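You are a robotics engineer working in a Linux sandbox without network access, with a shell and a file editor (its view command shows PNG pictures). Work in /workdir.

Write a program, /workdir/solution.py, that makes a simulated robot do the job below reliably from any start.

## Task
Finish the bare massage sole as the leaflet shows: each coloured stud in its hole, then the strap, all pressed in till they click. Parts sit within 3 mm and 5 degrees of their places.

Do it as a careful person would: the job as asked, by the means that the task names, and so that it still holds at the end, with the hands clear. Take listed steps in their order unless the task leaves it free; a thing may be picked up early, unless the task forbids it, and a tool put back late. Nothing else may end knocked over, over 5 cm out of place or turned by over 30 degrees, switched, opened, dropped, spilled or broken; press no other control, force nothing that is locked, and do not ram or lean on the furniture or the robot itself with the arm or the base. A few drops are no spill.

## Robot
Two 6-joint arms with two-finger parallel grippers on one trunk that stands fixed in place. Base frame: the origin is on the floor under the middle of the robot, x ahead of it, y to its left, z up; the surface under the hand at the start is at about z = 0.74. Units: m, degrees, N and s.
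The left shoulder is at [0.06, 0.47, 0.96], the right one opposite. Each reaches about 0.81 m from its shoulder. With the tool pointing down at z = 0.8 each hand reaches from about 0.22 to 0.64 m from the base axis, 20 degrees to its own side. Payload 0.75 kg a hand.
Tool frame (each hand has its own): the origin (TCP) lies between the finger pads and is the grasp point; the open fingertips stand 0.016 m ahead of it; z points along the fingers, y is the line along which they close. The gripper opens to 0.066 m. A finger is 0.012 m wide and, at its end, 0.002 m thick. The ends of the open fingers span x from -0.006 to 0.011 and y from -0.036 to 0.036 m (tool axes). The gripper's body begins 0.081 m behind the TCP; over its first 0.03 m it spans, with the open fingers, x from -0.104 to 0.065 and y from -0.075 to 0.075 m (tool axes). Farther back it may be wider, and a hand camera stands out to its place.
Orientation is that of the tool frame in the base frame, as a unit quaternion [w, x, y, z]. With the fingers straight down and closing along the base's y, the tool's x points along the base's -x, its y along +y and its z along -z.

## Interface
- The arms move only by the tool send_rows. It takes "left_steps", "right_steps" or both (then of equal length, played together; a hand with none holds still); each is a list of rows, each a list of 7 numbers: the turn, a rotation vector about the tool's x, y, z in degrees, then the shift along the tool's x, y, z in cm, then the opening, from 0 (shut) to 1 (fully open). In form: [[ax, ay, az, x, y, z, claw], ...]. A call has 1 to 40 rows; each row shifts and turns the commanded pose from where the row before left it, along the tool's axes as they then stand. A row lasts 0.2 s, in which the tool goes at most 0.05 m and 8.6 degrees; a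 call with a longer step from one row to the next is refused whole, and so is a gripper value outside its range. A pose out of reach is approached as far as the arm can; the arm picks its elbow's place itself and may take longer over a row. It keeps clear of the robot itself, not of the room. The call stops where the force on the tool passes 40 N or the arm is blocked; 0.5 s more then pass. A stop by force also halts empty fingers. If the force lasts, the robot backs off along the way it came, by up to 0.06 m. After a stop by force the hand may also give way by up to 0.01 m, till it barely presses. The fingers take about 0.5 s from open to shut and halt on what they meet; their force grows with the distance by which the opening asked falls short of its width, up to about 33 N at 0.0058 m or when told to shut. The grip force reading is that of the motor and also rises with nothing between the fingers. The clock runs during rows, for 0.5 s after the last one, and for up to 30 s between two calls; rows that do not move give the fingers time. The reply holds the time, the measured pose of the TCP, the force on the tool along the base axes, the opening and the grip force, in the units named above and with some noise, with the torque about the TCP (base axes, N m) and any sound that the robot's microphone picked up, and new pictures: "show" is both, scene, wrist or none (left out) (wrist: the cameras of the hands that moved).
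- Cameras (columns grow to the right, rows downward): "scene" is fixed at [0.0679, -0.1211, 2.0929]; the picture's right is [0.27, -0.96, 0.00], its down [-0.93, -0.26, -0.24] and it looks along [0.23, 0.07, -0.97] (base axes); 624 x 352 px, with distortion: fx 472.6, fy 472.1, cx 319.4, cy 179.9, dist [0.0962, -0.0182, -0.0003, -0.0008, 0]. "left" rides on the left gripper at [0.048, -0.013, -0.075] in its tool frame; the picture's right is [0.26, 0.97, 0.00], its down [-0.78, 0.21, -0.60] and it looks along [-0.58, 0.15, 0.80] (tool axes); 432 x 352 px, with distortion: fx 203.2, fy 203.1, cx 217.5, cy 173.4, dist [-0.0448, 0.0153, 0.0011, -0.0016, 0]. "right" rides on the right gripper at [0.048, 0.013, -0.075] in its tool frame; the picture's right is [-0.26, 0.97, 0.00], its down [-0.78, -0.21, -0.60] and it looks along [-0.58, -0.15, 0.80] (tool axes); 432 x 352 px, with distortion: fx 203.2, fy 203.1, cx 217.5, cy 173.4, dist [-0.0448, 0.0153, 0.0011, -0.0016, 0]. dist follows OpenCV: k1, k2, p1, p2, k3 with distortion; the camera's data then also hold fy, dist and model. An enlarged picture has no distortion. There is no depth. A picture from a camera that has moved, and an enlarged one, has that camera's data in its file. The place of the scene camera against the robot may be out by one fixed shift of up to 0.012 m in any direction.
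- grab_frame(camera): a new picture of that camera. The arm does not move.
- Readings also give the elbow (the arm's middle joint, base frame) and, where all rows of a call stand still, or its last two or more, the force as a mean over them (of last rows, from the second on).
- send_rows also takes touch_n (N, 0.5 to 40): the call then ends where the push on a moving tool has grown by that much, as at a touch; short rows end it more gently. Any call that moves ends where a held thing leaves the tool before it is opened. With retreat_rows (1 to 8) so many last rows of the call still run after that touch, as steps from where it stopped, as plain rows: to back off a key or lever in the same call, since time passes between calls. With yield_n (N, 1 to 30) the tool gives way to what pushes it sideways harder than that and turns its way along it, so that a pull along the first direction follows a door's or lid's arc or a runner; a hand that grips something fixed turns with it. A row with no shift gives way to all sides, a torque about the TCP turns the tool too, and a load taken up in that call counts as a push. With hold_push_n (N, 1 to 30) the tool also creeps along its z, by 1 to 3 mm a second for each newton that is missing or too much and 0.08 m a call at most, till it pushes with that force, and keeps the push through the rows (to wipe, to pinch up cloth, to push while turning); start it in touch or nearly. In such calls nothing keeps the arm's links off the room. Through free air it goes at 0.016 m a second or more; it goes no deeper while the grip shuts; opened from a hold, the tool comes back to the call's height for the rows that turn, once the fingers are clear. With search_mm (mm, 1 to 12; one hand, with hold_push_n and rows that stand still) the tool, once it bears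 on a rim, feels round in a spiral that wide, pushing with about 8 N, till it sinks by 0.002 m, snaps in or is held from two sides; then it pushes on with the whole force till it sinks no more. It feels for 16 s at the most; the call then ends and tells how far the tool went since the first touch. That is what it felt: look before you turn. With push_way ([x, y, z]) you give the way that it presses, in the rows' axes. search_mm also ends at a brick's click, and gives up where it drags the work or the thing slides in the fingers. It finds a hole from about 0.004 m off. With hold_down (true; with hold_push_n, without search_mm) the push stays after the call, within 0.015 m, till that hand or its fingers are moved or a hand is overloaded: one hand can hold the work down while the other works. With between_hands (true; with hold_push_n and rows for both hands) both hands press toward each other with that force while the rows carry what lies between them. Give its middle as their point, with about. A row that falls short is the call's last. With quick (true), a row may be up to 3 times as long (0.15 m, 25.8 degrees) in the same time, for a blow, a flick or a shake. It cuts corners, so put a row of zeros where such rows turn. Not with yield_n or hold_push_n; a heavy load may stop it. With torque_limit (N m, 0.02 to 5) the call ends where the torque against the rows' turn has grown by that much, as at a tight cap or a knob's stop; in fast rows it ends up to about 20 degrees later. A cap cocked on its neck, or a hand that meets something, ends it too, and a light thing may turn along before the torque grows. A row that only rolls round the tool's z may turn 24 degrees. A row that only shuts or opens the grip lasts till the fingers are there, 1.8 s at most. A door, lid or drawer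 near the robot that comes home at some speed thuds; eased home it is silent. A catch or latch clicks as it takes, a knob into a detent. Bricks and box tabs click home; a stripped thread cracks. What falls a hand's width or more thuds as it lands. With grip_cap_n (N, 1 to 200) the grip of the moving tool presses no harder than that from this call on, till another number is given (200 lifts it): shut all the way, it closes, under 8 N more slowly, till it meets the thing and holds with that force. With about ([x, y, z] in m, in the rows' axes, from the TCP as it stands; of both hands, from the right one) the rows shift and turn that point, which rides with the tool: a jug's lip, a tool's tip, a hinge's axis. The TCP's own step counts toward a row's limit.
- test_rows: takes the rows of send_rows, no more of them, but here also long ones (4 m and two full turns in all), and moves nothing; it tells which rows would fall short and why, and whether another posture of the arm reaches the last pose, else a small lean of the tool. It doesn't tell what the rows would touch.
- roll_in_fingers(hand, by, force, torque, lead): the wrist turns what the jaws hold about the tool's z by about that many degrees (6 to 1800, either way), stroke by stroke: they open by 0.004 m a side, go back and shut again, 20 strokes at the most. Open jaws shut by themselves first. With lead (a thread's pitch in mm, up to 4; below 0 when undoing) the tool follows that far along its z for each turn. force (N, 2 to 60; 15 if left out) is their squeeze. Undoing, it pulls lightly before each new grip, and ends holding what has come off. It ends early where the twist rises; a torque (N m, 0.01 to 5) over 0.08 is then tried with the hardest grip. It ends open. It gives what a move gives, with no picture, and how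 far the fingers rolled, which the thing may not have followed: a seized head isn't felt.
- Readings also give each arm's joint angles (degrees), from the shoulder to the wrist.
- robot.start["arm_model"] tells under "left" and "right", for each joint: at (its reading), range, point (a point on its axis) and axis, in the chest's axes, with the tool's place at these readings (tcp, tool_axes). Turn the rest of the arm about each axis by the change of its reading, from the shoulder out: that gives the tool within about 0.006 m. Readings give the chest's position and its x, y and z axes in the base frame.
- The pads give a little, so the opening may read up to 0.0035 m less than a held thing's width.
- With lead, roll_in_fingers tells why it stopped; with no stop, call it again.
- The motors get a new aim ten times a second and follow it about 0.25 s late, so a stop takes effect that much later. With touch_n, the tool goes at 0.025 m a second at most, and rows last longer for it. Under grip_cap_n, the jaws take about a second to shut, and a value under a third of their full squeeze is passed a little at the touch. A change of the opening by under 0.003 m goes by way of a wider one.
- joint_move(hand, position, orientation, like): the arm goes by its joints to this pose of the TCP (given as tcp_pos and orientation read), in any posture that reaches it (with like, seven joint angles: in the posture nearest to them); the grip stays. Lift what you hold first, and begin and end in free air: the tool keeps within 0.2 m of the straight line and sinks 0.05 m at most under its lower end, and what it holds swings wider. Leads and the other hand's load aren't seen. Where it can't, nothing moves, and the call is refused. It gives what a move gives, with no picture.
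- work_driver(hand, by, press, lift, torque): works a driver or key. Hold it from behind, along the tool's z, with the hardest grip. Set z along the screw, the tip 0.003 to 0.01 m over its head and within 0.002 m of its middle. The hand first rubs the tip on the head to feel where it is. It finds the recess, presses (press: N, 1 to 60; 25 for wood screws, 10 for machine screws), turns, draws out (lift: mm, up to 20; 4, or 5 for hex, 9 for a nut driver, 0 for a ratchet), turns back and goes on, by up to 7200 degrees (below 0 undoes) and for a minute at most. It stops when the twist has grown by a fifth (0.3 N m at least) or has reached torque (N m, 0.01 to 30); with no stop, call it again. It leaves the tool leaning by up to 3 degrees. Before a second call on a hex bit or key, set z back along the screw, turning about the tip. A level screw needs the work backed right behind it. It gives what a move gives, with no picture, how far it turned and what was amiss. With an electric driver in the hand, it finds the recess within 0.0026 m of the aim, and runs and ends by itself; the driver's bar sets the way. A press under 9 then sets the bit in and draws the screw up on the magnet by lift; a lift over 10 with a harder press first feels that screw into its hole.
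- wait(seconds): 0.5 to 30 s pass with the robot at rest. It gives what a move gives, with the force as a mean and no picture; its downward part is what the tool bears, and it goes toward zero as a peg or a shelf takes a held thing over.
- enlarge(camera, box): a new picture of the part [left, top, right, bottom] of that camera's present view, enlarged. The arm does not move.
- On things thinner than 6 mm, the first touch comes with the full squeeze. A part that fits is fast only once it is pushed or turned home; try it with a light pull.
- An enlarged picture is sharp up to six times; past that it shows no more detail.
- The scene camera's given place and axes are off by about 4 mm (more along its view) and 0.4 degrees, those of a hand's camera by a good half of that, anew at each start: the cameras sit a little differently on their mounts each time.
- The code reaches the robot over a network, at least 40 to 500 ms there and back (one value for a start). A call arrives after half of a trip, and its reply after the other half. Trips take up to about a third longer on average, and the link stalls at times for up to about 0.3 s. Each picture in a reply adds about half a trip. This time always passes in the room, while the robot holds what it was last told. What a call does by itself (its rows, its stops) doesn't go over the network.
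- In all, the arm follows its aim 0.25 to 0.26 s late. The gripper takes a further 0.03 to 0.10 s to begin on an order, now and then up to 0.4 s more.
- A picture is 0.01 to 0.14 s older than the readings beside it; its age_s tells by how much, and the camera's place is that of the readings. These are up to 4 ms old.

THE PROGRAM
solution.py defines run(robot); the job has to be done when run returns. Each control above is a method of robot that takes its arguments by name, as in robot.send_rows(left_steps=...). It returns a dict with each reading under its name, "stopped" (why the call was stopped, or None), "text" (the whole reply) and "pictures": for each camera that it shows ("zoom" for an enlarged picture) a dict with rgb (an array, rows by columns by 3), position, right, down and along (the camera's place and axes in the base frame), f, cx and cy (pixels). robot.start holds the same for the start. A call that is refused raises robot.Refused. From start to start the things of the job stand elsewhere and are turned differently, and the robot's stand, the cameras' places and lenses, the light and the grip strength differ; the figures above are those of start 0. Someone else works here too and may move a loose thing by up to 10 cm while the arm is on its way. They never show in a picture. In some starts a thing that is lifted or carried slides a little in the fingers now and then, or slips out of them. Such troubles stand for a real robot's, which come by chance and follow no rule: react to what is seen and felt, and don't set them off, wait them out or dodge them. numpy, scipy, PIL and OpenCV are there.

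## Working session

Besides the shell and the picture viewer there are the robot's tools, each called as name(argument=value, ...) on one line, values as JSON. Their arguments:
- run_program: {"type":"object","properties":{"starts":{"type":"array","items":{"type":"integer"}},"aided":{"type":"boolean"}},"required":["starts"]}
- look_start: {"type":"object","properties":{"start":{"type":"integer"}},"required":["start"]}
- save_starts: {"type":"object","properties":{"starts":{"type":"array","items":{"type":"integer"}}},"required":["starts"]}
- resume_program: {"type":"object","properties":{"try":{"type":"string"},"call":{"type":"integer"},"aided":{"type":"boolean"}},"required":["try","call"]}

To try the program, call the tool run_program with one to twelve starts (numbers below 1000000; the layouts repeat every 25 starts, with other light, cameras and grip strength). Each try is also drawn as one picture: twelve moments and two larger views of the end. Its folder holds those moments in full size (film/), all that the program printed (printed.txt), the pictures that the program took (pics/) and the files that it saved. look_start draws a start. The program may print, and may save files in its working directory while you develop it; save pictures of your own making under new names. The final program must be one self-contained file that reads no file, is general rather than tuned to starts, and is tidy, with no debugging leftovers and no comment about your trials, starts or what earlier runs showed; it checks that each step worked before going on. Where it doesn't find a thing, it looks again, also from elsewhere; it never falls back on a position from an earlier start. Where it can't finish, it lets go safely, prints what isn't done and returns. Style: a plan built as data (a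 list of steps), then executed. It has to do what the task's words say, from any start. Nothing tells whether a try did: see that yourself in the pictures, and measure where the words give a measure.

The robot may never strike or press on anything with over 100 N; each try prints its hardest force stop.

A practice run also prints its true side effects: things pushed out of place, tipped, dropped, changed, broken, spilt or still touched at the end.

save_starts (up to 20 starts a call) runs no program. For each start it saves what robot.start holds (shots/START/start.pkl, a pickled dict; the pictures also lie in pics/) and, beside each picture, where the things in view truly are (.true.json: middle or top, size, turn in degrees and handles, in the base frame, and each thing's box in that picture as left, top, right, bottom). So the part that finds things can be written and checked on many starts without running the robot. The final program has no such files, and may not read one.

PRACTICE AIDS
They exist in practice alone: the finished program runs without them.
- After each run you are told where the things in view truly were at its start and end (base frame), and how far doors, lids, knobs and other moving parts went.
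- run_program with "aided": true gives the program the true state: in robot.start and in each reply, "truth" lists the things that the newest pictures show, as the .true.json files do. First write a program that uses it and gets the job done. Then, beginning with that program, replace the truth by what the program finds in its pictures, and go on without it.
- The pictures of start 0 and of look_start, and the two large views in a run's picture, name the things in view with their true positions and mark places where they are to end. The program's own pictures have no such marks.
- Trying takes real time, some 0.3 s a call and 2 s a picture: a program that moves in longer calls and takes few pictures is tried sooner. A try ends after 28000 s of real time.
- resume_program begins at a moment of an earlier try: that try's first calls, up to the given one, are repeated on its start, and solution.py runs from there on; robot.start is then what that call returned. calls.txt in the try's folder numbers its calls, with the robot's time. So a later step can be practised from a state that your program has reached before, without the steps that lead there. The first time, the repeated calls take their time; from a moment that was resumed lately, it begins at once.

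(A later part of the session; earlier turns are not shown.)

View /workdir/v/a.png

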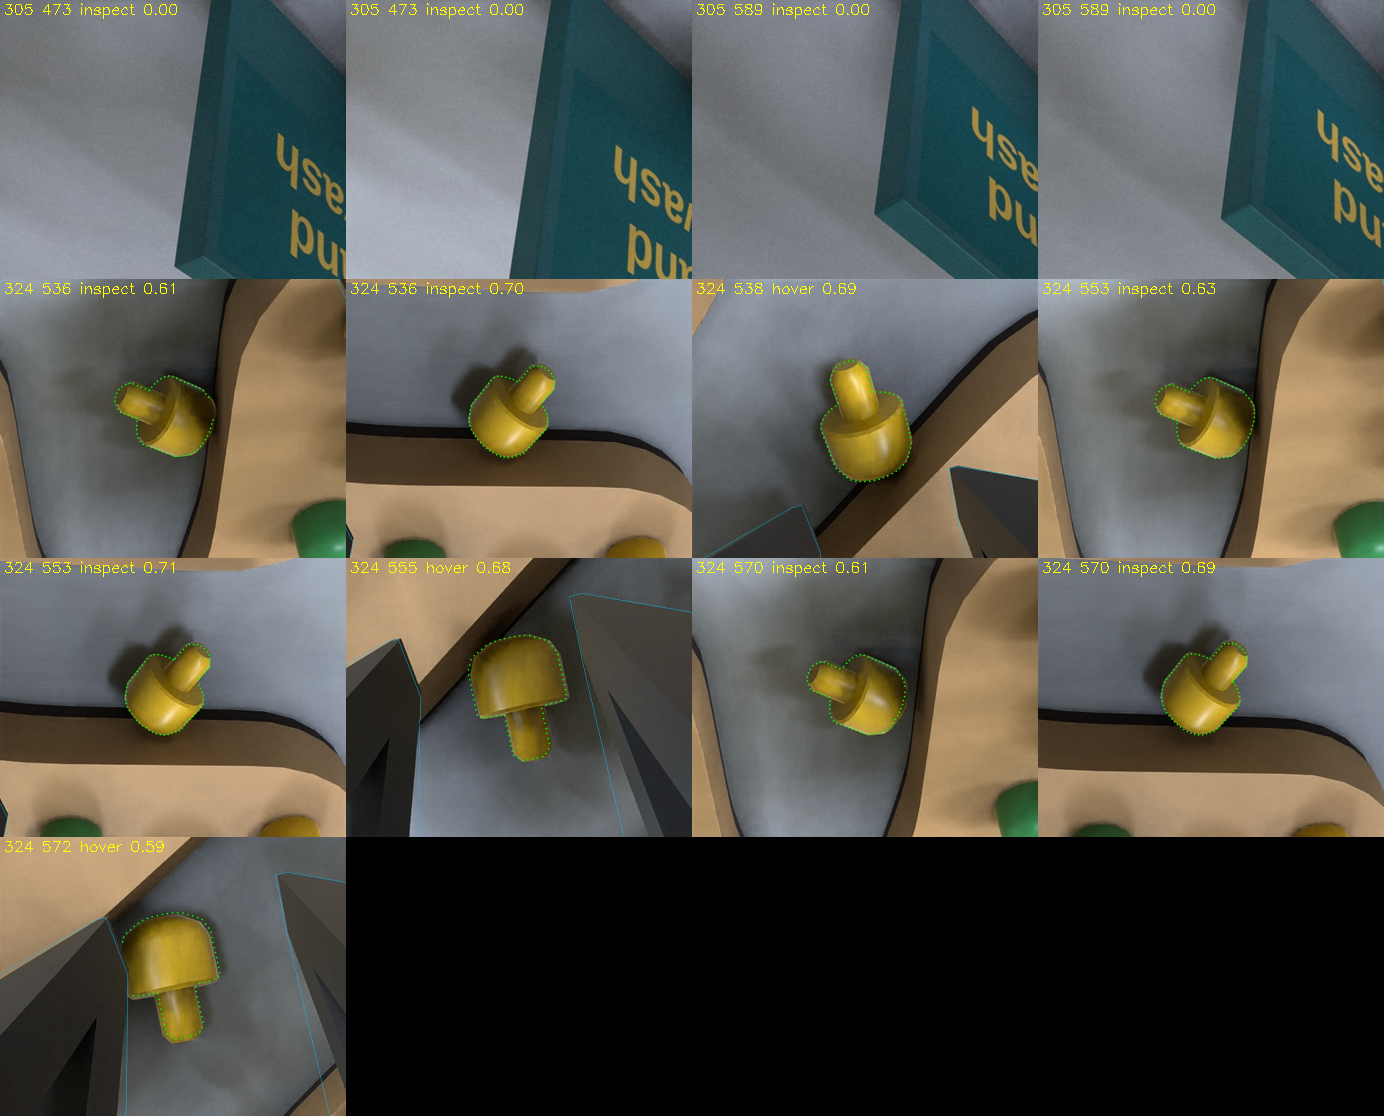

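```bash
cd /workdir && wc -l src/*.py && cat build.sh && cat src/p0_head.py src/p1_arm.py
```

```text
   88 src/p0_head.py
  293 src/p1_arm.py
  161 src/p2_view.py
  203 src/p3_holes.py
   87 src/p4_things.py
  170 src/p5_fit.py
  174 src/p6_bench.py
  129 src/p7_plan.py
  444 src/p8_job.py
 1749 total
#!/bin/bash
cd /workdir
if [ "$1" = final ]; then cat src/p*.py | grep -v '#D$' > solution.py; else cat src/p*.py "$@" wrap.py > solution.py; fi
python3 -m py_compile solution.py
"""Finish the massage slipper: twelve studs and then the strap, each pressed in till it clicks."""
import functools
import itertools

import cv2
import numpy as np
from scipy import ndimage
from scipy.optimize import least_squares
from scipy.spatial import ConvexHull, cKDTree
from scipy.spatial.transform import Rotation

MM = 0.001
DEG = np.pi / 180
UP = np.array([0.0, 0.0, 1.0])
TABLE = 0.74

# The leaflet's steps. Places are in mm from the sole's middle, toward the toe and to the left.
PLAN = [
    ("white", (64, 0)), ("white", (-76, 0)),
    ("red", (100, 17)), ("red", (26, -18)), ("red", (-44, 19)),
    ("green", (100, -21)), ("green", (-10, 20)), ("green", (-44, -17)),
    ("yellow", (-107, 17)), ("yellow", (-107, -17)), ("yellow", (26, 18)), ("yellow", (-10, -18)),
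    ("strap", (26, 0)),
]
STUDS = ("white", "red", "green", "yellow")
STRAP_PEGS = np.array([(13, 42.5), (13, -42.5), (-13, 42.5), (-13, -42.5)]) * MM
SOLE_HOLES = np.vstack([np.array([place for _, place in PLAN[:-1]]) * MM,
                        STRAP_PEGS + np.array(PLAN[-1][1]) * MM])
SOLE_OUTLINE = np.array([
    (-136, 0), (-133, -14), (-125, -29), (-110, -40), (-90, -44), (-40, -45), (0, -50), (40, -54), (80, -56),
    (100, -54), (115, -47), (130, -34), (139, -14), (139, 4), (130, 24), (115, 39), (100, 47), (80, 53),
    (60, 55), (20, 55), (-40, 48), (-90, 46), (-110, 41), (-125, 29), (-133, 14)]) * MM
RACK_OUTLINE = np.array([(-93, -70), (93, -70), (93, 70), (-93, 70)]) * MM
RACK_HOLES = np.array(list(itertools.product((-69, -23, 23, 69), (-46, 0, 46)))) * MM
LYING_SPOTS = np.array([(-46, 23), (-46, -23), (0, -23)]) * MM  # between the rack's holes


class Setback(Exception):
    """A step did not work out; it may be tried again after a fresh look."""


# ---------------------------------------------------------------- geometry

def turn(vector):
    return Rotation.from_rotvec(vector).as_matrix()


def turn_of(matrix):
    return Rotation.from_matrix(matrix).as_rotvec()


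def about(axis, angle):
    """Rotation about x, y or z (0, 1, 2); the angle may be an array."""
    i, j = (axis + 1) % 3, (axis + 2) % 3
    out = np.zeros(np.shape(angle) + (3, 3))
    out[..., axis, axis] = 1
    out[..., i, i] = out[..., j, j] = np.cos(angle)
    out[..., j, i] = np.sin(angle)
    out[..., i, j] = -np.sin(angle)
    return out


def norm(vector):
    return np.linalg.norm(vector, axis=-1)


def unit(vector):
    return vector / np.maximum(norm(vector), 1e-12)[..., None]


def heading(vector):
    return np.arctan2(vector[..., 1], vector[..., 0])


def wrapped(angle):
    return (angle + np.pi) % (2 * np.pi) - np.pi


def at_height(xy, z):
    xy = np.asarray(xy, float)[..., :2]
    return np.concatenate([xy, np.full(xy.shape[:-1] + (1,), z)], -1)


def attitude(yaw, lean, bank=0.0):
    """Tool axes: fingers down, leant toward the heading yaw, then banked about that heading."""
    return about(2, yaw) @ about(0, bank) @ about(1, -lean) @ np.diag([-1.0, 1.0, -1.0])


# ---------------------------------------------------------------- arms

UPPER_ARM, FOREARM, HAND, ELBOW_BEND = np.hypot(0.3, 0.06), 0.3, 0.1998, np.arctan2(0.06, 0.3)
FULL_OPENING = 0.066
HARDEST_PUSH = 35
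STIFFNESS = np.array([43, 265, 227, 10, 37, 10])  # of the joints, in N m a radian
TREMOR = np.array([0.02, 0.03, 0.08, 0.08, 0.09, 0.12]) * DEG  # of the motors' aim; it shakes the joints along
# Sections of a finger in the tool frame, in mm: z, x from, x to, thickness.
FINGER = np.array([(15.5, -2.2, 8.4, 1.8), (-10, -8.3, 12.2, 12.4), (-45, -16.5, 24, 22), (-85, -24, 27, 24)])
# Hand camera, rail, second camera and wrist as boxes in the tool frame, in mm.
HAND_BOXES = [((34, -27, -108), (60, 27, -72)), ((34, -27, -108), (66, 27, -82)),
              ((-24, -76, -110), (30, 76, -84)), ((-105, -26, -150), (-20, 26, -90)),
              ((-35, -32, -210), (35, 32, -110))]


def finger_shapes(opening):
    z = 15.5 - np.array([0, 2, 4, 7, 10, 14, 19, 25, 32, 40, 50, 60, 70, 80, 90, 100])
    low, high, thickness = (np.interp(-z, -FINGER[:, 0], FINGER[:, k]) for k in (1, 2, 3))
    finger = np.vstack([np.column_stack([x, y, z]) for x in (low, (low + high) / 2, high)
                        for y in (0 * z, thickness)]) * MM + (0, opening / 2, 0)
    return finger, finger * (1, -1, 1)


def box_skin(low, high):
    grid = np.array(list(itertools.product(*(np.linspace(a, b, 2 + (b - a) // 14) for a, b in zip(low, high)))))
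    return grid[((grid == low) | (grid == high)).any(1)] * MM


HAND_SKIN = np.vstack([box_skin(*box) for box in HAND_BOXES])


def forward(joints, shoulder):
    q = np.moveaxis(joints, -1, 0)
    waist = about(2, q[0])
    upper, fore = waist @ about(1, q[1] + ELBOW_BEND), waist @ about(1, q[1] + q[2])
    axes = fore @ about(2, q[3]) @ about(1, q[4]) @ about(2, q[5])
    return shoulder + UPPER_ARM * upper[..., 2] + FOREARM * fore[..., 2] + HAND * axes[..., 2], axes


def inverse(position, axes, shoulder):
    wrist = position - HAND * axes[..., 2] - shoulder
    span = np.minimum(norm(wrist), 0.6)
    slope = np.arctan2(norm(wrist[..., :2]), wrist[..., 2])
    upper = slope - np.arccos((UPPER_ARM ** 2 + span ** 2 - FOREARM ** 2) / (2 * UPPER_ARM * span))
    fore = slope + np.arccos((FOREARM ** 2 + span ** 2 - UPPER_ARM ** 2) / (2 * FOREARM * span))
    rest = about(1, -fore) @ about(2, -heading(wrist)) @ axes
    return np.stack([heading(wrist), upper - ELBOW_BEND, fore - upper + ELBOW_BEND,
                     np.arctan2(rest[..., 1, 2], rest[..., 0, 2]),
                     np.arccos(np.clip(rest[..., 2, 2], -1, 1)),
                     np.arctan2(rest[..., 2, 1], -rest[..., 2, 0])], -1)


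class Link:
    """Makes the calls to the robot, and listens for parts that click in or pop loose again."""

    def __init__(self, robot):
        self.robot, self.start = robot, robot.start
        self.clicks = self.pops = 0

    def call(self, control, **arguments):
        reply = getattr(self.robot, control)(**arguments)
        self.clicks += str(reply.get("heard")).count("snap")
        self.pops += str(reply.get("heard")).count("pop")
        return reply

    def fastened(self):
        return self.clicks - self.pops


class Arm:
    """One arm: its readings, the correction from read to true poses, and its moves."""

    def __init__(self, link, side):
        self.link, self.side, self.reply = link, side, link.start
        self.sign = 1 if side == "left" else -1
        self.shoulder = np.array([0.06, 0.47 * self.sign, 0.96])
        self.lens = np.array([0.0478, -0.0127 * self.sign, -0.075])
        self.lens_axes = about(2, -(90 + 14.87 * self.sign) * DEG) @ about(0, 36.65 * DEG) @ about(2, np.pi)
        # Six joint offsets, shift of the shoulder, shift of the camera, tilt of the camera, tilt of the shoulder.
        self.errors = np.zeros(16)
        self.friction = np.array([0.12, 0.9, 0.3, 0.1, 0.2, 0.1]) * DEG
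        self.lead = np.zeros(6)  # how far each joint's command is ahead of its reading
        self.opening = FULL_OPENING
        self.parked = False
        self.held = None  # the part in the fingers, in the tool frame
        self.grip_width = 0.0  # of the part that the fingers are at
        self.failed_grips = []
        self.table_colour = np.full(3, 90.0)
        self.whole = View(link.start["pictures"][side], self)

    def reading(self, name):
        return self.reply[f"{self.side}_{name}"]

    def joints(self):
        axes = Rotation.from_quat(np.roll(self.reading("orientation"), -1)).as_matrix()
        return inverse(np.array(self.reading("tcp_pos")), axes, self.shoulder)

    def pose(self, joints=None):
        position, axes = forward((self.joints() if joints is None else joints) + self.errors[:6], 0)
        tilt = turn([*self.errors[14:], 0])
        return self.shoulder + self.errors[6:9] + position @ tilt.T, tilt @ axes

    def solve(self, position, axes):
        tilt = turn([*self.errors[14:], 0])
        return inverse((position - self.shoulder - self.errors[6:9]) @ tilt, tilt.T @ axes, 0) - self.errors[:6]

    def bearing(self, point):
        return heading(point - self.shoulder)

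    def mount(self):
        return self.lens + self.errors[9:12], turn([*self.errors[12:14], 0]) @ self.lens_axes

    def correct_camera(self, position, axes):
        tool = axes @ self.lens_axes.T
        position, tool = self.pose(inverse(position - tool @ self.lens, tool, self.shoulder))
        lens, axes = self.mount()
        return position + tool @ lens, tool @ axes

    def slack(self, joints):
        """How far each joint sags under the arm's weight, and how far friction holds it back."""
        stretch = norm(forward(joints, 0)[0][:2]) - 0.4
        return (np.array([0, 0.4 + 3.2 * stretch, -0.2, 0, 0.25, 0]) * DEG,
                self.friction + np.array([0, 1.3 * stretch, 0, 0, 0, 0]) * DEG)

    def learn_friction(self):
        """Rock all joints to and fro, and see by how much each falls short."""
        for number in range(7):
            way = (-1) ** number * np.array([1, -1, -1, 1, 1, -1])
            station = self.joints() + 2 * DEG * way
            self.follow([(station, 0.012)])
            log('      rock', (station - self.joints()) * way / DEG * 100)  #D
            if number:
                self.friction = self.friction + (station - self.joints()) * way / 2 / number
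        self.friction = np.maximum(self.friction - TREMOR, 0)
        log('friction', self.side, self.friction / DEG * 100)  #D

    def send(self, rows, **options):
        """Play rows. Only a call that is meant to bear on something may end early."""
        rows, clicks = [[*map(float, row), float(self.opening / FULL_OPENING)] for row in rows], self.link.clicks
        self.parked = False
        for first in range(0, len(rows), 40):
            self.reply = self.link.call("send_rows", **{self.side + "_steps": rows[first:first + 40]}, **options)
            if self.reply["stopped"]:
                self.lead = np.zeros(6)
                break
        if self.link.clicks > clicks:
            self.held = None  # it belongs to the sole now
        if self.held and self.reading("width") < self.grip_width / 5:
            self.held = None
            raise Setback("the part slipped out of the fingers")
        if self.reply["stopped"] and not options:
            raise Setback(self.reply["stopped"])

    def rows_between(self, start, end, pace):
        for count in itertools.count(1):
            positions, axes = forward(np.linspace(start, end, count + 1), self.shoulder)
            back = axes[:-1].transpose(0, 2, 1)
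            turns, shifts = turn_of(back @ axes[1:]), np.einsum("nij,nj->ni", back, np.diff(positions, axis=0))
            if norm(turns).max() < 8 * DEG and norm(shifts).max() < pace:
                return list(np.hstack([turns / DEG, shifts * 100]))

    def follow(self, legs, **options):
        """Go through (joint readings, metres a row) legs, aiming past each by what sag and friction take."""
        here, rows = self.joints(), []
        for station, pace in legs:
            way = np.clip((station - here) / (0.04 * DEG), -1, 1)
            start, end = (friction * way - sag for sag, friction in map(self.slack, (here, station)))
            rows += self.rows_between(here + self.lead, here + start, 0.045)
            rows += self.rows_between(here + start, station + end, pace)
            here, self.lead = station, end
        self.send(rows + [np.zeros(6)], **options)
        if options and not self.reply["stopped"]:
            self.lead = self.lead + here - self.joints()

    def move(self, position, axes, pace=0.006, **options):
        self.follow([(self.solve(position, axes), pace)], **options)

    def back_off(self, shift):
        position, axes = self.pose()
        for _ in range(3):
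            if (self.pose()[0] - position) @ shift < 0.75 * shift @ shift:
                self.move(position + shift, axes)
        log('    risen', (self.pose()[0] - position - shift) / MM, self.reading('ft_force'))  #D

    def set_opening(self, opening):
        self.opening = min(opening, FULL_OPENING)
        self.send(np.zeros((2, 6)))

    def lower(self, position, axes, beside, above, way=UP):
        """Come down onto a pose from that way in ever shorter steps, till no farther beside and above it than this."""
        arrears = np.zeros(6)
        for _ in range(9):
            error = self.pose()[0] - position
            height = error @ way
            aside = error - height * way
            log('      lower', error / MM, turn_of(self.pose()[1] @ axes.T) / DEG, self.reading('ft_force'))  #D
            if height < above and norm(aside) < beside or height < -0.3 * MM:
                break
            if (self.pose()[0] - self.pose(self.joints() + arrears)[0]) @ way > 13 * MM:
                self.lead = self.lead + arrears  # the hand bears on something
                log('    blocked', error / MM, self.reading('ft_force'))  #D
                break
            left = max(height * (0.25 if norm(aside) < 1.5 * beside + 0.08 * height else 0.6) - 0.2 * MM, 0)
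            joints = self.solve(position + left * way + min(norm(aside) / 4, 0.3 * MM) * unit(aside), axes)
            if joints[1] > self.joints()[1] - 0.25 * DEG:  # the shoulder is too stiff to turn back a little
                joints[1] = max(joints[1], self.joints()[1] + 0.04 * DEG)
            self.follow([(joints, 0.006)])
            arrears += joints - self.joints()

    def sink(self, position, axes):
        """Go gently down to a pose and a little past it; gives how far above it the hand has stayed."""
        self.move(position - 2 * MM * UP, axes, 0.003, touch_n=HARDEST_PUSH)
        log('    sunk', (self.pose()[0] - position) / MM, self.reading('ft_force'))  #D
        return self.pose()[0][2] - position[2]

    def press(self, force):
        """Push straight down with that force, aiming past by as much as each joint will give way."""
        joints = self.joints()
        give = -slopes(lambda q: forward(q, 0)[0][2], joints) / STIFFNESS
        self.follow([(joints + force * give, 0.003)], touch_n=HARDEST_PUSH)

    def feel_for_hole(self):
        down = forward(self.joints(), 0)[1].T @ -UP
        self.send(np.zeros((5, 6)), hold_push_n=8, search_mm=4, push_way=down.tolist())

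    def rest_pose(self, eye):
        """The pose near the shoulder in which the arm hides least of the table from that standpoint."""
        sights = unit(map_points(TABLE, 20)[3:24, 7:-7].reshape(-1, 3) - eye)

        def shadow(pose):
            joints, wrist = self.solve(*pose), pose[0] + HAND * UP
            elbow = self.shoulder + UPPER_ARM * about(2, joints[0]) @ about(1, joints[1] + ELBOW_BEND) @ UP
            links = np.linspace([self.shoulder, elbow, wrist], [elbow, wrist, pose[0]], 10).reshape(-1, 1, 3) - eye
            return ((norm(np.cross(links, sights)) < 0.1) & ((links * sights).sum(2) > 0)).any(0).sum()

        bearings = -self.sign * np.array([90, 110, 70, 130, 40, 10, -20, -45]) * DEG
        return min(((self.shoulder + about(2, bearing) @ (0.25, 0, 0.02), attitude(bearing, 0.0))
                    for bearing in bearings), key=shadow)

    def strain(self, position, axes):
        """How awkward poses are for this arm; infinite where it cannot take them."""
        q = self.solve(position, axes) / DEG
        shoulder, elbow, pitch, rolls = q[..., 1], q[..., 2], q[..., 4], abs(q[..., [3, 5]])
        cost = ((np.maximum(shoulder - 55, 0) / 8) ** 2 + (np.maximum(52 - elbow, 0) / 12) ** 2
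                + (np.maximum(28 - pitch, 0) / 10) ** 2 + ((rolls / 130) ** 2).sum(-1))
        for place, frame in self.failed_grips:
            cost = cost + 8 * (norm(position - place) < 0.012) * (abs((axes * frame).sum(-2)).min(-1) > 0.93)
        possible = (shoulder < 71) & (elbow > 31) & (pitch > 13) & (pitch < 120) & (rolls.max(-1) < 166)
        return np.where(possible, cost, np.inf)

    def view(self, picture):
        """The view from the hand, with the outlines of the fingers in it."""
        view = View(picture, self)
        position, axes = self.pose_in(view)
        view.fingers = [position + finger @ axes.T for finger in finger_shapes(self.reading("width"))]
        return view

    def pose_in(self, view):
        """The pose of the tool at the moment of a picture."""
        lens, axes = self.mount()
        return view.origin - view.axes @ axes.T @ lens, view.axes @ axes.T

    def pose_for(self, goal):
        """The pose of the hand that brings what it holds into the goal pose."""
        axes = goal.axes @ self.held.axes.T
        return goal.position - axes @ self.held.position, axes

    def skin(self):
        load = [part[::3] for part in self.held.parts()] if self.held else []
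        return np.vstack([HAND_SKIN, *finger_shapes(max(self.opening, self.reading("width"))), *load])

    def in_sight(self, points):
        """Which points of the tool frame the camera sees past the fingers and what they hold."""
        view, (position, axes) = self.whole, self.pose_in(self.whole)
        parts = [position + part @ axes.T for part in (*finger_shapes(self.grip_width), *self.held.parts())]
        pixels = view.project(position + points @ axes.T)
        return (view.margin(pixels) > 16) & (sample(cv2.dilate(view.silhouette(parts), disc(25)), pixels) == 0)

    def look(self):
        self.whole = self.view(self.link.call("grab_frame", camera=self.side)["pictures"][self.side])
        return self.whole

    def look_closely(self, point, radius):
        position, tool = self.pose()
        lens, axes = self.mount()
        local = ((point - position) @ tool - lens) @ axes
        size = self.whole.size
        half = size / 2 * np.clip(2 * radius * norm(local) / local[2] ** 2 * self.whole.focal[1] / size[1], 1 / 6, 0.98)
        middle = np.clip(local[:2] / local[2] * self.whole.focal + self.whole.middle, half, size - half)
        box = [int(round(v)) for v in (*(middle - half), *(middle + half))]
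        return self.view(self.link.call("enlarge", camera=self.side, box=box)["pictures"]["zoom"])
```

```bash
cd /workdir && cat src/p8_job.py
```

```text
# ---------------------------------------------------------------- the job

# Views of the holes for calibration: share of the way from rack to sole, mm ahead, yaw and lean of the hand.
CALIBRATION_VIEWS = [(0.6, 0, 150, -20), (0.0, -40, 0, 10), (0.3, 30, 70, 0), (0.7, -40, -70, 0),
                     (1.0, 50, 0, 30), (0.3, 0, -50, 32), (0.7, 0, 50, 32), (0.0, 50, 0, 32)]
# Where in the tool frame a stud can be looked at, in mm.
VIEWING_SPOTS = np.array([(-45, 0, 55), (-10, 0, 70), (-70, 0, 90)])
ATTEMPTS = 8


class Job:
    def __init__(self, robot):
        self.link = Link(robot)
        self.arms = [Arm(self.link, side) for side in ("left", "right")]
        self.scene, self.bench = SceneCamera(self.link), Bench()
        self.mishaps = Setback, robot.Refused, ValueError, cv2.error  # the last two: a picture that is of no use
        self.misgivings = []  # (part, added cost) for the parts that gave trouble

    # ------------------------------------------------------------ moving about

    def carry(self, arm, position, axes, descent=0.0):
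        """Up, over and down to a pose, no higher than the things on the way call for."""
        relief, ends = self.bench.relief(), [arm.pose(), (position + descent * UP, axes)]
        for level in np.arange(TABLE + 0.04, TABLE + 0.3, 0.01):
            stations = [arm.solve(at_height(point, max(point[2], level)), frame) for point, frame in ends]
            if relief.headroom(*arm.pose(np.linspace(*stations, 40)), arm.skin(), self.bench.sole.top).min() > 0.016:
                break
        log('    carry', arm.side, position / MM, 'level', round(level, 2), 'q', arm.solve(position, axes) / DEG)  #D
        arm.follow([(stations[0], 0.012), (stations[1], 0.03), (arm.solve(position, axes), 0.012)])

    def park(self, arm):
        if not arm.parked:
            self.carry(arm, *arm.rest_pose(self.scene.whole.origin))
            arm.parked = True

    def travel(self, arm, position, axes, descent=0.0):
        for other in self.arms:
            if other is not arm:
                self.park(other)
        self.carry(arm, position, axes, descent)

    def withdraw(self):
        """Put down what is held and take both hands out of the way."""
        for arm in self.arms:
            if arm.held:
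                self.set_aside(arm)
            if arm.grip_width:
                self.let_go(arm)
        for arm in self.arms:
            self.park(arm)

    # ------------------------------------------------------------ looking

    def glance(self, arm, focus, yaw, lean, distance):
        """Look at a point of the table from about that pose, or from the nearest one that is safe."""
        relief, axes = self.bench.relief(), attitude(arm.bearing(focus) + yaw * DEG, lean * DEG)
        position = focus - axes @ (-0.03, 0, distance)
        arm.opening = FULL_OPENING
        for _ in range(40):
            if arm.strain(position, axes) > 4:
                position = position + 0.01 * unit(at_height(arm.shoulder - position, 0))
            elif relief.headroom(position[None], axes[None], arm.skin())[0] < 0.04:
                position = position + 0.01 * UP
            else:
                self.travel(arm, position, axes)
                yield arm.look()
                break

    def look_around(self):
        """Views of the whole table from the hands, for what the scene camera does not show."""
        for arm in self.arms:
            for x, y in ((0.4, 0.22), (0.3, 0.05), (0.5, 0.02), (0.56, 0.2)):
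                yield from self.glance(arm, np.array([x, y * arm.sign, TABLE]), 0, -15, 0.16)

    def survey(self):
        """Find sole, rack, loose parts and obstacles afresh."""
        self.withdraw()
        bench, tiles = self.bench, self.scene.tiles()
        for plate in (bench.rack, bench.sole):
            if not plate.search(tiles) and not any(plate.search([view]) for view in self.look_around()):
                raise Setback("the sole or the rack is not to be seen")
        bench.learn_table_colour(tiles)
        top = Overhead(tiles, TABLE + PEG_TIP)
        bench.map_clutter(top)
        bench.loose.clear()
        bench.loose += bench.spot_parts(top)
        log('survey', bench.sole.place / [MM, MM, DEG], bench.rack.place / [MM, MM, DEG], [(t.kind, *(t.position / MM).round().astype(int).tolist()) for t in bench.loose])  #D
        return tiles

    def calibration_views(self, arm):
        for share, ahead, yaw, lean in CALIBRATION_VIEWS:
            rack, sole = (plate.points(np.array([ahead * MM, 0])) for plate in (self.bench.rack, self.bench.sole))
            yield from self.glance(arm, rack + share * (sole - rack), yaw, lean, 0.11)

    def calibrate(self):
        """Look at the holes from many sides, to learn how far the arms' readings and the cameras are off."""
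        self.survey()
        before = self.bench.sole.holes()
        views = [list(self.calibration_views(arm)) for arm in self.arms]
        tiles = self.survey()
        if norm(self.bench.sole.holes() - before).max() > 2 * MM:
            raise Setback("the sole has been moved")
        calibration = Calibration([self.bench.sole, self.bench.rack])
        for arm, own in zip(self.arms, views):
            arm.errors = np.zeros(16)
            if calibration.add_arm(arm, own) < 4:
                arm.errors = np.zeros(16)
                raise Setback(f"the {arm.side} camera did not make out the holes")
        calibration.finish(self.arms, self.scene, tiles)
        log('cal', ' '.join(f'{len(k)}:{np.sqrt(((v.project(calibration.holes()[k])-p)**2).mean()):.2f}' for v, k, p in calibration.sightings))  #D
        for own in views:
            for view in own:
                view.update()
            self.bench.learn_table_colour(own)
        self.survey()

    def viewpoint(self, arm, thing, relief, earlier):
        """A pose from which the hand's camera sees the thing aslant, unhidden and from a new side."""
        target = thing.middle()
        yaw, lean, spot = (values.ravel() for values in np.mgrid[-180:180:12, 0:50:8, :len(VIEWING_SPOTS)])
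        axes = attitude(yaw * DEG, lean * DEG)
        positions = target - np.einsum("nij,nj->ni", axes, VIEWING_SPOTS[spot] * MM + (thing.radius() - 0.015) * UP)
        eyes = positions + axes @ arm.lens
        sights = unit(eyes - target)
        points = np.vstack(thing.parts())
        cost = arm.strain(positions, axes) / 2 + ((np.arccos(sights[:, 2]) / DEG - 50) / 15) ** 2 + (spot == 2)
        cost += 15 * relief.hides(points[::len(points) // 20], eyes[:, None]).mean(1)
        for view in earlier:
            cost += 12 * np.maximum(sights @ unit(view.origin - target) - 0.55, 0)
        cost[self.bench.relief().headroom(positions, axes, arm.skin()) < 0.018] = np.inf
        if not np.isfinite(cost.min()):
            raise Setback(f"the {thing.kind} part cannot be looked at")
        return positions[cost.argmin()], axes[cost.argmin()]

    def guesses(self, thing, views, relief):
        """The poses in which a part may have come to rest about here."""
        if thing.kind == "strap":
            return search_strap(views, thing.middle(), relief) + [thing]
        plates = [plate for plate in (self.bench.sole, self.bench.rack) if plate.depth_inside(thing.middle()) > -0.01]
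        floors = [at_height(thing.middle(), level) for level in [TABLE] + [plate.top for plate in plates]]
        poses = [(0, 0), (180, 0), *itertools.product((50, 90, 115, 140, 163), range(0, 360, 30))]
        return ([resting(thing.kind, floor, tilt * DEG, yaw * DEG) for floor in floors for tilt, yaw in poses]
                + [Thing(thing.kind, floor + HEAD_FOOT * UP) for floor in floors[1:]])

    def inspect(self, arm, thing):
        """Find the exact pose of a loose part from two sides."""
        relief, evidence = self.bench.relief(without=[thing]), []
        arm.opening = FULL_OPENING
        for _ in range(2):
            self.travel(arm, *self.viewpoint(arm, thing, relief, [e.view for e in evidence]))
            evidence.append(Evidence(arm.look_closely(thing.middle(), thing.radius() + 0.018), thing, relief))
        guesses = self.guesses(thing, [e.view for e in evidence], relief)
        dump('inspect', thing, evidence, guesses)  #D
        reach, doubt = (3, doubt_of(2, 3)) if thing.kind == "strap" else (13, doubt_of((3, 3, 1), 15))
        fit = best_fit(guesses, grid(reach), evidence, doubt)
        report('  inspect', fit, evidence, self)  #D
        if min(likeness(fit, [e]) for e in evidence) < 0.2 or likeness(fit, evidence) < 0.33:
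            self.misgivings.append((thing, HOPELESS))
            raise Setback(f"there is no {thing.kind} part where it was expected")
        thing.position, thing.axes = fit.position, fit.axes
        if fit.tilt() < 8 * DEG:
            thing.axes = turn(np.cross(fit.axes[:, 2], UP)) @ fit.axes

    def check_grip(self, arm):
        """See how the part sits in the fingers now; tells if it could be made out."""
        view = arm.look_closely(arm.held.carried_by(*arm.pose()).middle(), arm.held.radius() + 0.01)
        position, axes = arm.pose_in(view)
        thing = arm.held.carried_by(position, axes)
        evidence = [Evidence(view, thing)]
        dump('grip', thing, evidence, (position, axes))  #D
        fit = fit_in_fingers(thing, evidence, position + axes @ (FINGERTIP - 7 * MM * UP), axes)
        report('  grip', fit, evidence, self)  #D
        log('    moved in hand', (fit.position - thing.position) @ axes / MM, turn_of(fit.axes @ thing.axes.T) @ axes / DEG, 'w', arm.reading('width'), arm.reading('grasp_force'))  #D
        if likeness(fit, evidence) < 0.2:
            return False
        arm.held = fit.seen_from(position, axes)
        return True

    def sight_sole(self, arm, goal):
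        """Make sure of the sole's place, from a spot near the goal where the full hand leaves holes in view."""
        sole, relief = self.bench.sole, self.bench.relief()
        position, axes = arm.pose_for(goal)
        positions = position + np.vstack([grid(100, 20) + height * UP for height in (0.05, 0.08, 0.11)])
        holes, eyes = sole.open_holes(), (positions + axes @ arm.lens)[:, None]
        seen = (arm.in_sight((holes - positions[:, None]) @ axes) & ~relief.hides(holes, eyes, 6)
                & (unit(eyes - holes)[..., 2] > 0.5))
        cost = (arm.strain(positions, axes) / 2 + norm(positions - position) / 0.04 - 2 * np.minimum(seen.sum(1), 5)
                - 2 * seen[:, norm(holes - goal.position).argmin()])
        cost[relief.headroom(positions, axes[None], arm.skin()) < 0.018] = np.inf
        log('    outlook', (positions[cost.argmin()] - position) / MM, seen[cost.argmin()].sum())  #D
        if not np.isfinite(cost.min()):
            raise Setback("the sole cannot be looked at")
        self.travel(arm, positions[cost.argmin()], axes)
        if not sole.correct(arm.look(), goal.position, max(2, int(0.7 * seen[cost.argmin()].sum())), 5 * MM):
            raise Setback("the sole is not where it was")

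    # ------------------------------------------------------------ handling

    def pick(self, route, thing):
        if route.cost > HOPELESS:
            raise Setback(f"the {thing.kind} part cannot be gripped where it lies")
        arm, way = route.arm, way_in(route.axes, route.width)
        arm.failed_grips.append((route.position, route.axes))  # till it has worked
        arm.opening = opening_for(route.width)
        self.travel(arm, route.position + (0.028 if way is UP else 0.04) * way, route.axes, 0.015)
        evidence = [Evidence(arm.look_closely(thing.middle(), thing.radius() + 0.012), thing, route.relief)]
        dump('hover', thing, evidence)  #D
        fit = best_fit([thing], grid(4), evidence, doubt_of((2, 2, 0.3), 0.5))
        report('  hover', fit, evidence, self)  #D
        log('    shift', (fit.position - thing.position) / MM)  #D
        if likeness(fit, evidence) < 0.2:
            raise Setback(f"the {thing.kind} part is no longer seen where it was")
        arm.grip_width = route.width
        position = route.position + fit.position - thing.position
        arm.lower(position, route.axes, 1.3 * MM, 1.3 * MM, way)
        if (position - arm.pose()[0]) @ way > 1.8 * MM:
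            arm.back_off(0.015 * way)
            arm.lower(position, route.axes, 1.3 * MM, 1.3 * MM, way)
        arm.set_opening(0)
        if abs(arm.reading("width") + MM - route.width) > 3 * MM:
            log('    missed', arm.reading('width'), arm.reading('grasp_force'))  #D
            raise Setback(f"the fingers did not close on the {thing.kind} part")
        arm.held = Thing(thing.kind, fit.seen_from(*arm.pose()).position, route.held.axes)
        arm.held.position[1] = route.held.position[1]
        log('    closed', (arm.held.position - route.held.position) / MM, 'w', arm.reading('width'), arm.reading('grasp_force'))  #D
        arm.failed_grips.pop()
        self.bench.loose.remove(thing)

    def let_go(self, arm):
        arm.held = None
        arm.set_opening(opening_for(arm.grip_width))
        arm.back_off(0.035 * way_in(arm.pose()[1], arm.grip_width))
        arm.grip_width = 0.0

    def line_up(self, arm, local, plate, depth):
        """Hold the part over its pose on a plate, and look how both really stand; gives the goal pose."""
        final = plate is self.bench.sole
        if final:
            self.sight_sole(arm, local.carried_by(*plate.frame()))
        for _ in range(3):
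            planned = arm.pose_for(local.carried_by(*plate.frame()))
            self.travel(arm, planned[0] + (depth + 0.02) * UP, planned[1], 0.015)
            made_out = self.check_grip(arm)
            if depth > MM:
                plate.correct(arm.look(), plate.points(local.position), 1, 0.8 * MM)
            position, axes = arm.pose_for(local.carried_by(*plate.frame()))
            if final and not made_out or self.awkwardness(arm, position, axes) > self.awkwardness(arm, *planned) + 40:
                break
            if norm(turn_of(axes @ planned[1].T)) < 6 * DEG:
                log('    put lean', round(np.arccos(-axes[2, 2] * .999999) / DEG))  #D
                return local.carried_by(*plate.frame())
        raise Setback(f"the {local.kind} part has slid in the fingers")

    def put(self, arm, goal, plate):
        """Set the held part down on the rack, or into the sole and press it till it clicks; gives its pose."""
        final, depth = plate is self.bench.sole, max(plate.top - goal.lowest(), 0)
        local = goal.seen_from(*plate.frame())
        for tries_left in (2, 1, 0):
            goal = self.line_up(arm, local, plate, depth)
            position, axes = arm.pose_for(goal)
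            arm.lower(position + (depth + 2 * MM) * UP, axes, (0.7 if depth > MM else 2.5) * MM, 2 * MM)
            short = arm.sink(position, axes)
            if arm.held and short > 4 * MM and depth > MM:
                arm.feel_for_hole()
                short = arm.pose()[0][2] - position[2]
                log('    felt', (arm.pose()[0] - position) / MM, arm.reading('ft_force'))  #D
            if not arm.held or short < 5 * MM or depth < MM or not (final or tries_left):
                break
            arm.back_off(0.02 * UP)
        else:
            raise Setback(f"the {goal.kind} part does not go in")
        position = arm.pose()[0]
        for force in (7, 13):
            if final and arm.held and norm((arm.pose()[0] - position)[:2]) < 3 * MM:
                arm.press(force)
                log('    pushed', (arm.pose()[0] - position) / MM, arm.reading('ft_force'), arm.reply.get('heard'))  #D
        self.let_go(arm)
        return goal

    def awkwardness(self, arm, position, axes):
        crowding = self.bench.relief().crowding(position[None], axes[None], opening_for(arm.grip_width))
        return arm.strain(position, axes) + crowding[0]

    def set_aside(self, arm):
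        """Put the held part down where it is out of the way, or straight down if that cannot be done."""
        bench, relief, held = self.bench, self.bench.relief(), arm.held
        hand = Thing(held.kind, np.zeros(3)).seen_from(held.position, held.axes)
        grips = Grips([(hand.position, hand.axes, arm.grip_width, 0)])
        here = held.carried_by(*arm.pose())
        choices = [(HOPELESS, here.changed((relief.under(here) - here.lowest()) * UP))]
        for pose in stopovers(held.kind, bench.rack, relief):
            way = Handling(pose, grips, [arm], relief)
            choices.append((way.costs[0, 0] + bench.hindrance(pose) + 10 * norm(pose.position - here.position),
                            held.carried_by(way.positions[0, 0], way.axes[0, 0])))
        goal = min(choices, key=lambda choice: choice[0])[1]
        log('  aside', len(choices), round(min(c for c, _ in choices), 1), goal.position / MM, round(goal.tilt() / DEG))  #D
        bench.loose.append(self.put(arm, goal, bench.rack))

    def move_away(self, thing):
        seat = self.bench.seat(next(step for step in reversed(PLAN) if step[0] == thing.kind))
        self.inspect(Route(thing, seat, self.arms, self.bench).arm, thing)
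        route = Route(thing, seat, self.arms, self.bench)
        self.pick(route, thing)
        self.set_aside(route.arm)

    def make_room(self, thing, seat):
        """Move away a loose part that lies on the seat or keeps the hand from the thing; tells if there was one."""
        def cost(ignored=None):
            return min(Route(thing, seat, self.arms, self.bench, ignored).cost, HOPELESS + 20)

        for other in self.bench.loose:
            gaps = [norm((other.middle() - pose.middle())[:2]) - other.radius() - pose.radius() for pose in (seat, thing)]
            if other is not thing and self.doubts(other) < HOPELESS and (
                    gaps[0] < 0 or min(gaps) < 0.04 and cost(other) < cost() - 20):
                log('  blocker', other.kind, other.position / MM)  #D
                self.misgivings.append((other.changed(0), HOPELESS / 2))
                self.move_away(other)
                return True
        return False

    def press_home(self, arm, thing):
        """Press a part that stands in its place with the fingertips, harder each time, till it clicks."""
        top = thing.position + thing.axes[:, 2] * (STRAP_TOP if thing.kind == "strap" else HEAD_TOP)
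        presses = Grips(fingertip_presses())
        ways = Handling(Thing("top", top), presses, [arm], self.bench.relief(without=[thing]))
        best = 0, (ways.costs[0] + presses.pushing).argmin()
        position, axes, clicks = ways.positions[best], ways.axes[best], self.link.clicks
        arm.opening = 2 * MM
        self.travel(arm, position + 0.02 * UP, axes, 0.015)
        arm.lower(position + 2 * MM * UP, axes, 1.0 * MM, 2 * MM)
        arm.sink(position, axes)
        for force in (8, 14, 20, 26):
            if self.link.clicks == clicks:
                arm.press(force)
                log('    tipped', force, (arm.pose()[0] - position) / MM, arm.reading('ft_force'), arm.reply.get('heard'))  #D
        self.bench.loose.remove(thing)
        arm.back_off(0.03 * UP)

    # ------------------------------------------------------------ steps

    def doubts(self, thing):
        return sum(cost for other, cost in self.misgivings
                   if other.kind == thing.kind and norm(other.middle() - thing.middle()) < 0.4 * thing.radius())

    def choose(self, step):
        """The loose part that is best taken for a step, and the arm to look at it with."""
        bench = self.bench

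        def rate(thing):
            route = Route(thing, bench.seat(step), self.arms, bench)
            in_the_way = bench.sole.depth_inside(thing.position) > 0
            return self.doubts(thing) + (-1 if in_the_way else min(route.cost, HOPELESS - 1)), route.arm, thing

        rated = [rate(thing) for thing in bench.loose if thing.kind == step[0]]
        views = self.look_around()
        while all(entry[0] >= HOPELESS - 1 for entry in rated) and (view := next(views, None)):
            for thing in bench.spot_parts(Overhead([view], TABLE + PEG_TIP)):
                new = all(norm(thing.position - other.position) > 6 * MM for _, _, other in rated)
                if thing.kind == step[0] and new and unit(view.origin - thing.position)[2] > 0.6:
                    bench.loose.append(thing)
                    rated.append(rate(thing))
        log('  rated', [(round(c, 1), *(t.position / MM).round().astype(int).tolist()) for c, _, t in rated])  #D
        if not rated:
            for strap in [thing for thing in bench.loose if thing.kind == "strap"][:1]:
                self.move_away(strap)  # it may hide a stud
            raise Setback(f"no {step[0]} part is to be seen")
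        return min(rated, key=lambda entry: entry[0])[1:]

    def fit(self, step):
        """Bring a part to its seat, with as many stops on the rack as it takes, and press it in."""
        bench, fastened = self.bench, self.link.fastened()
        self.survey()
        arm, thing = self.choose(step)
        self.misgivings.append((thing.changed(0), 10))
        self.make_room(thing, bench.seat(step))
        for _ in range(6):
            self.inspect(arm, thing)
            seat = bench.seat(step)
            if norm(thing.position - seat.position) < 4 * MM and thing.tilt() < 12 * DEG:
                return self.press_home(arm, thing)
            if self.make_room(thing, seat):
                continue
            route = Route(thing, seat, self.arms, bench)
            log('  route', round(route.cost, 1), route.arm.side, 'lean', round(np.arccos(-route.axes[2, 2] * .999999) / DEG), 'to', route.direct, route.goal.position / MM, round(route.goal.tilt() / DEG))  #D
            self.pick(route, thing)
            thing = self.put(route.arm, route.goal, bench.sole if route.direct else bench.rack)
            if route.direct:
                break
            bench.loose.append(thing)
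            arm = Route(thing, seat, self.arms, bench).arm
        if self.link.fastened() <= fastened:
            raise Setback(f"the {thing.kind} part has not clicked, or has popped loose")

    def attempt(self, action, *arguments):
        try:
            action(*arguments)
            return True
        except self.mishaps as mishap:
            log('SETBACK', mishap)  #D
            print(f"Setback: {mishap}")
            return False

    def place(self, step):
        """Keep at a step till its part has clicked, or stands in its seat and has been pressed."""
        fastened = self.link.fastened()
        self.bench.note(step, fitted=False)
        for _ in range(ATTEMPTS):
            if self.attempt(self.fit, step) or self.link.fastened() > fastened:
                self.bench.note(step, fitted=True)
                return True
        return False

    def complete(self, step):
        """Do a step, and press back any neighbour that pops loose meanwhile; gives what is amiss, if anything."""
        fastened, pops = self.link.fastened(), self.link.pops
        log('STEP', step)  #D
        for other in [step, step] + sorted(self.bench.fitted, key=lambda near: norm(np.subtract(near[1], step[1]))):
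            if other is step or self.link.pops > pops and step[0] != "strap":
                if not self.place(other):
                    return "it could not be put in" if other is step else "a neighbour has come out"
                if self.link.fastened() > fastened:
                    return None
        return "it is in its place, but was not heard to click and stay"


def run(robot):
    job = Job(robot)
    *studs, strap = PLAN
    amiss = dict.fromkeys(PLAN, "it was not begun")
    for arm in job.arms:
        job.attempt(arm.learn_friction)
    if any(job.attempt(job.calibrate) for _ in range(3)):
        for step in studs * 2:
            if step not in job.bench.fitted:
                amiss[step] = job.complete(step)
        if len(job.bench.fitted) == len(studs):
            amiss[strap] = job.complete(strap)
    any(job.attempt(job.withdraw) for _ in range(3))
    job.attempt(job.survey)  #D
    for (kind, place), fault in amiss.items():
        if fault:
            print(f"Not done: the {kind} part at {place} mm from the sole's middle; {fault}.")
    if not any(amiss.values()):
        print("All twelve studs and the strap have clicked home.")
```

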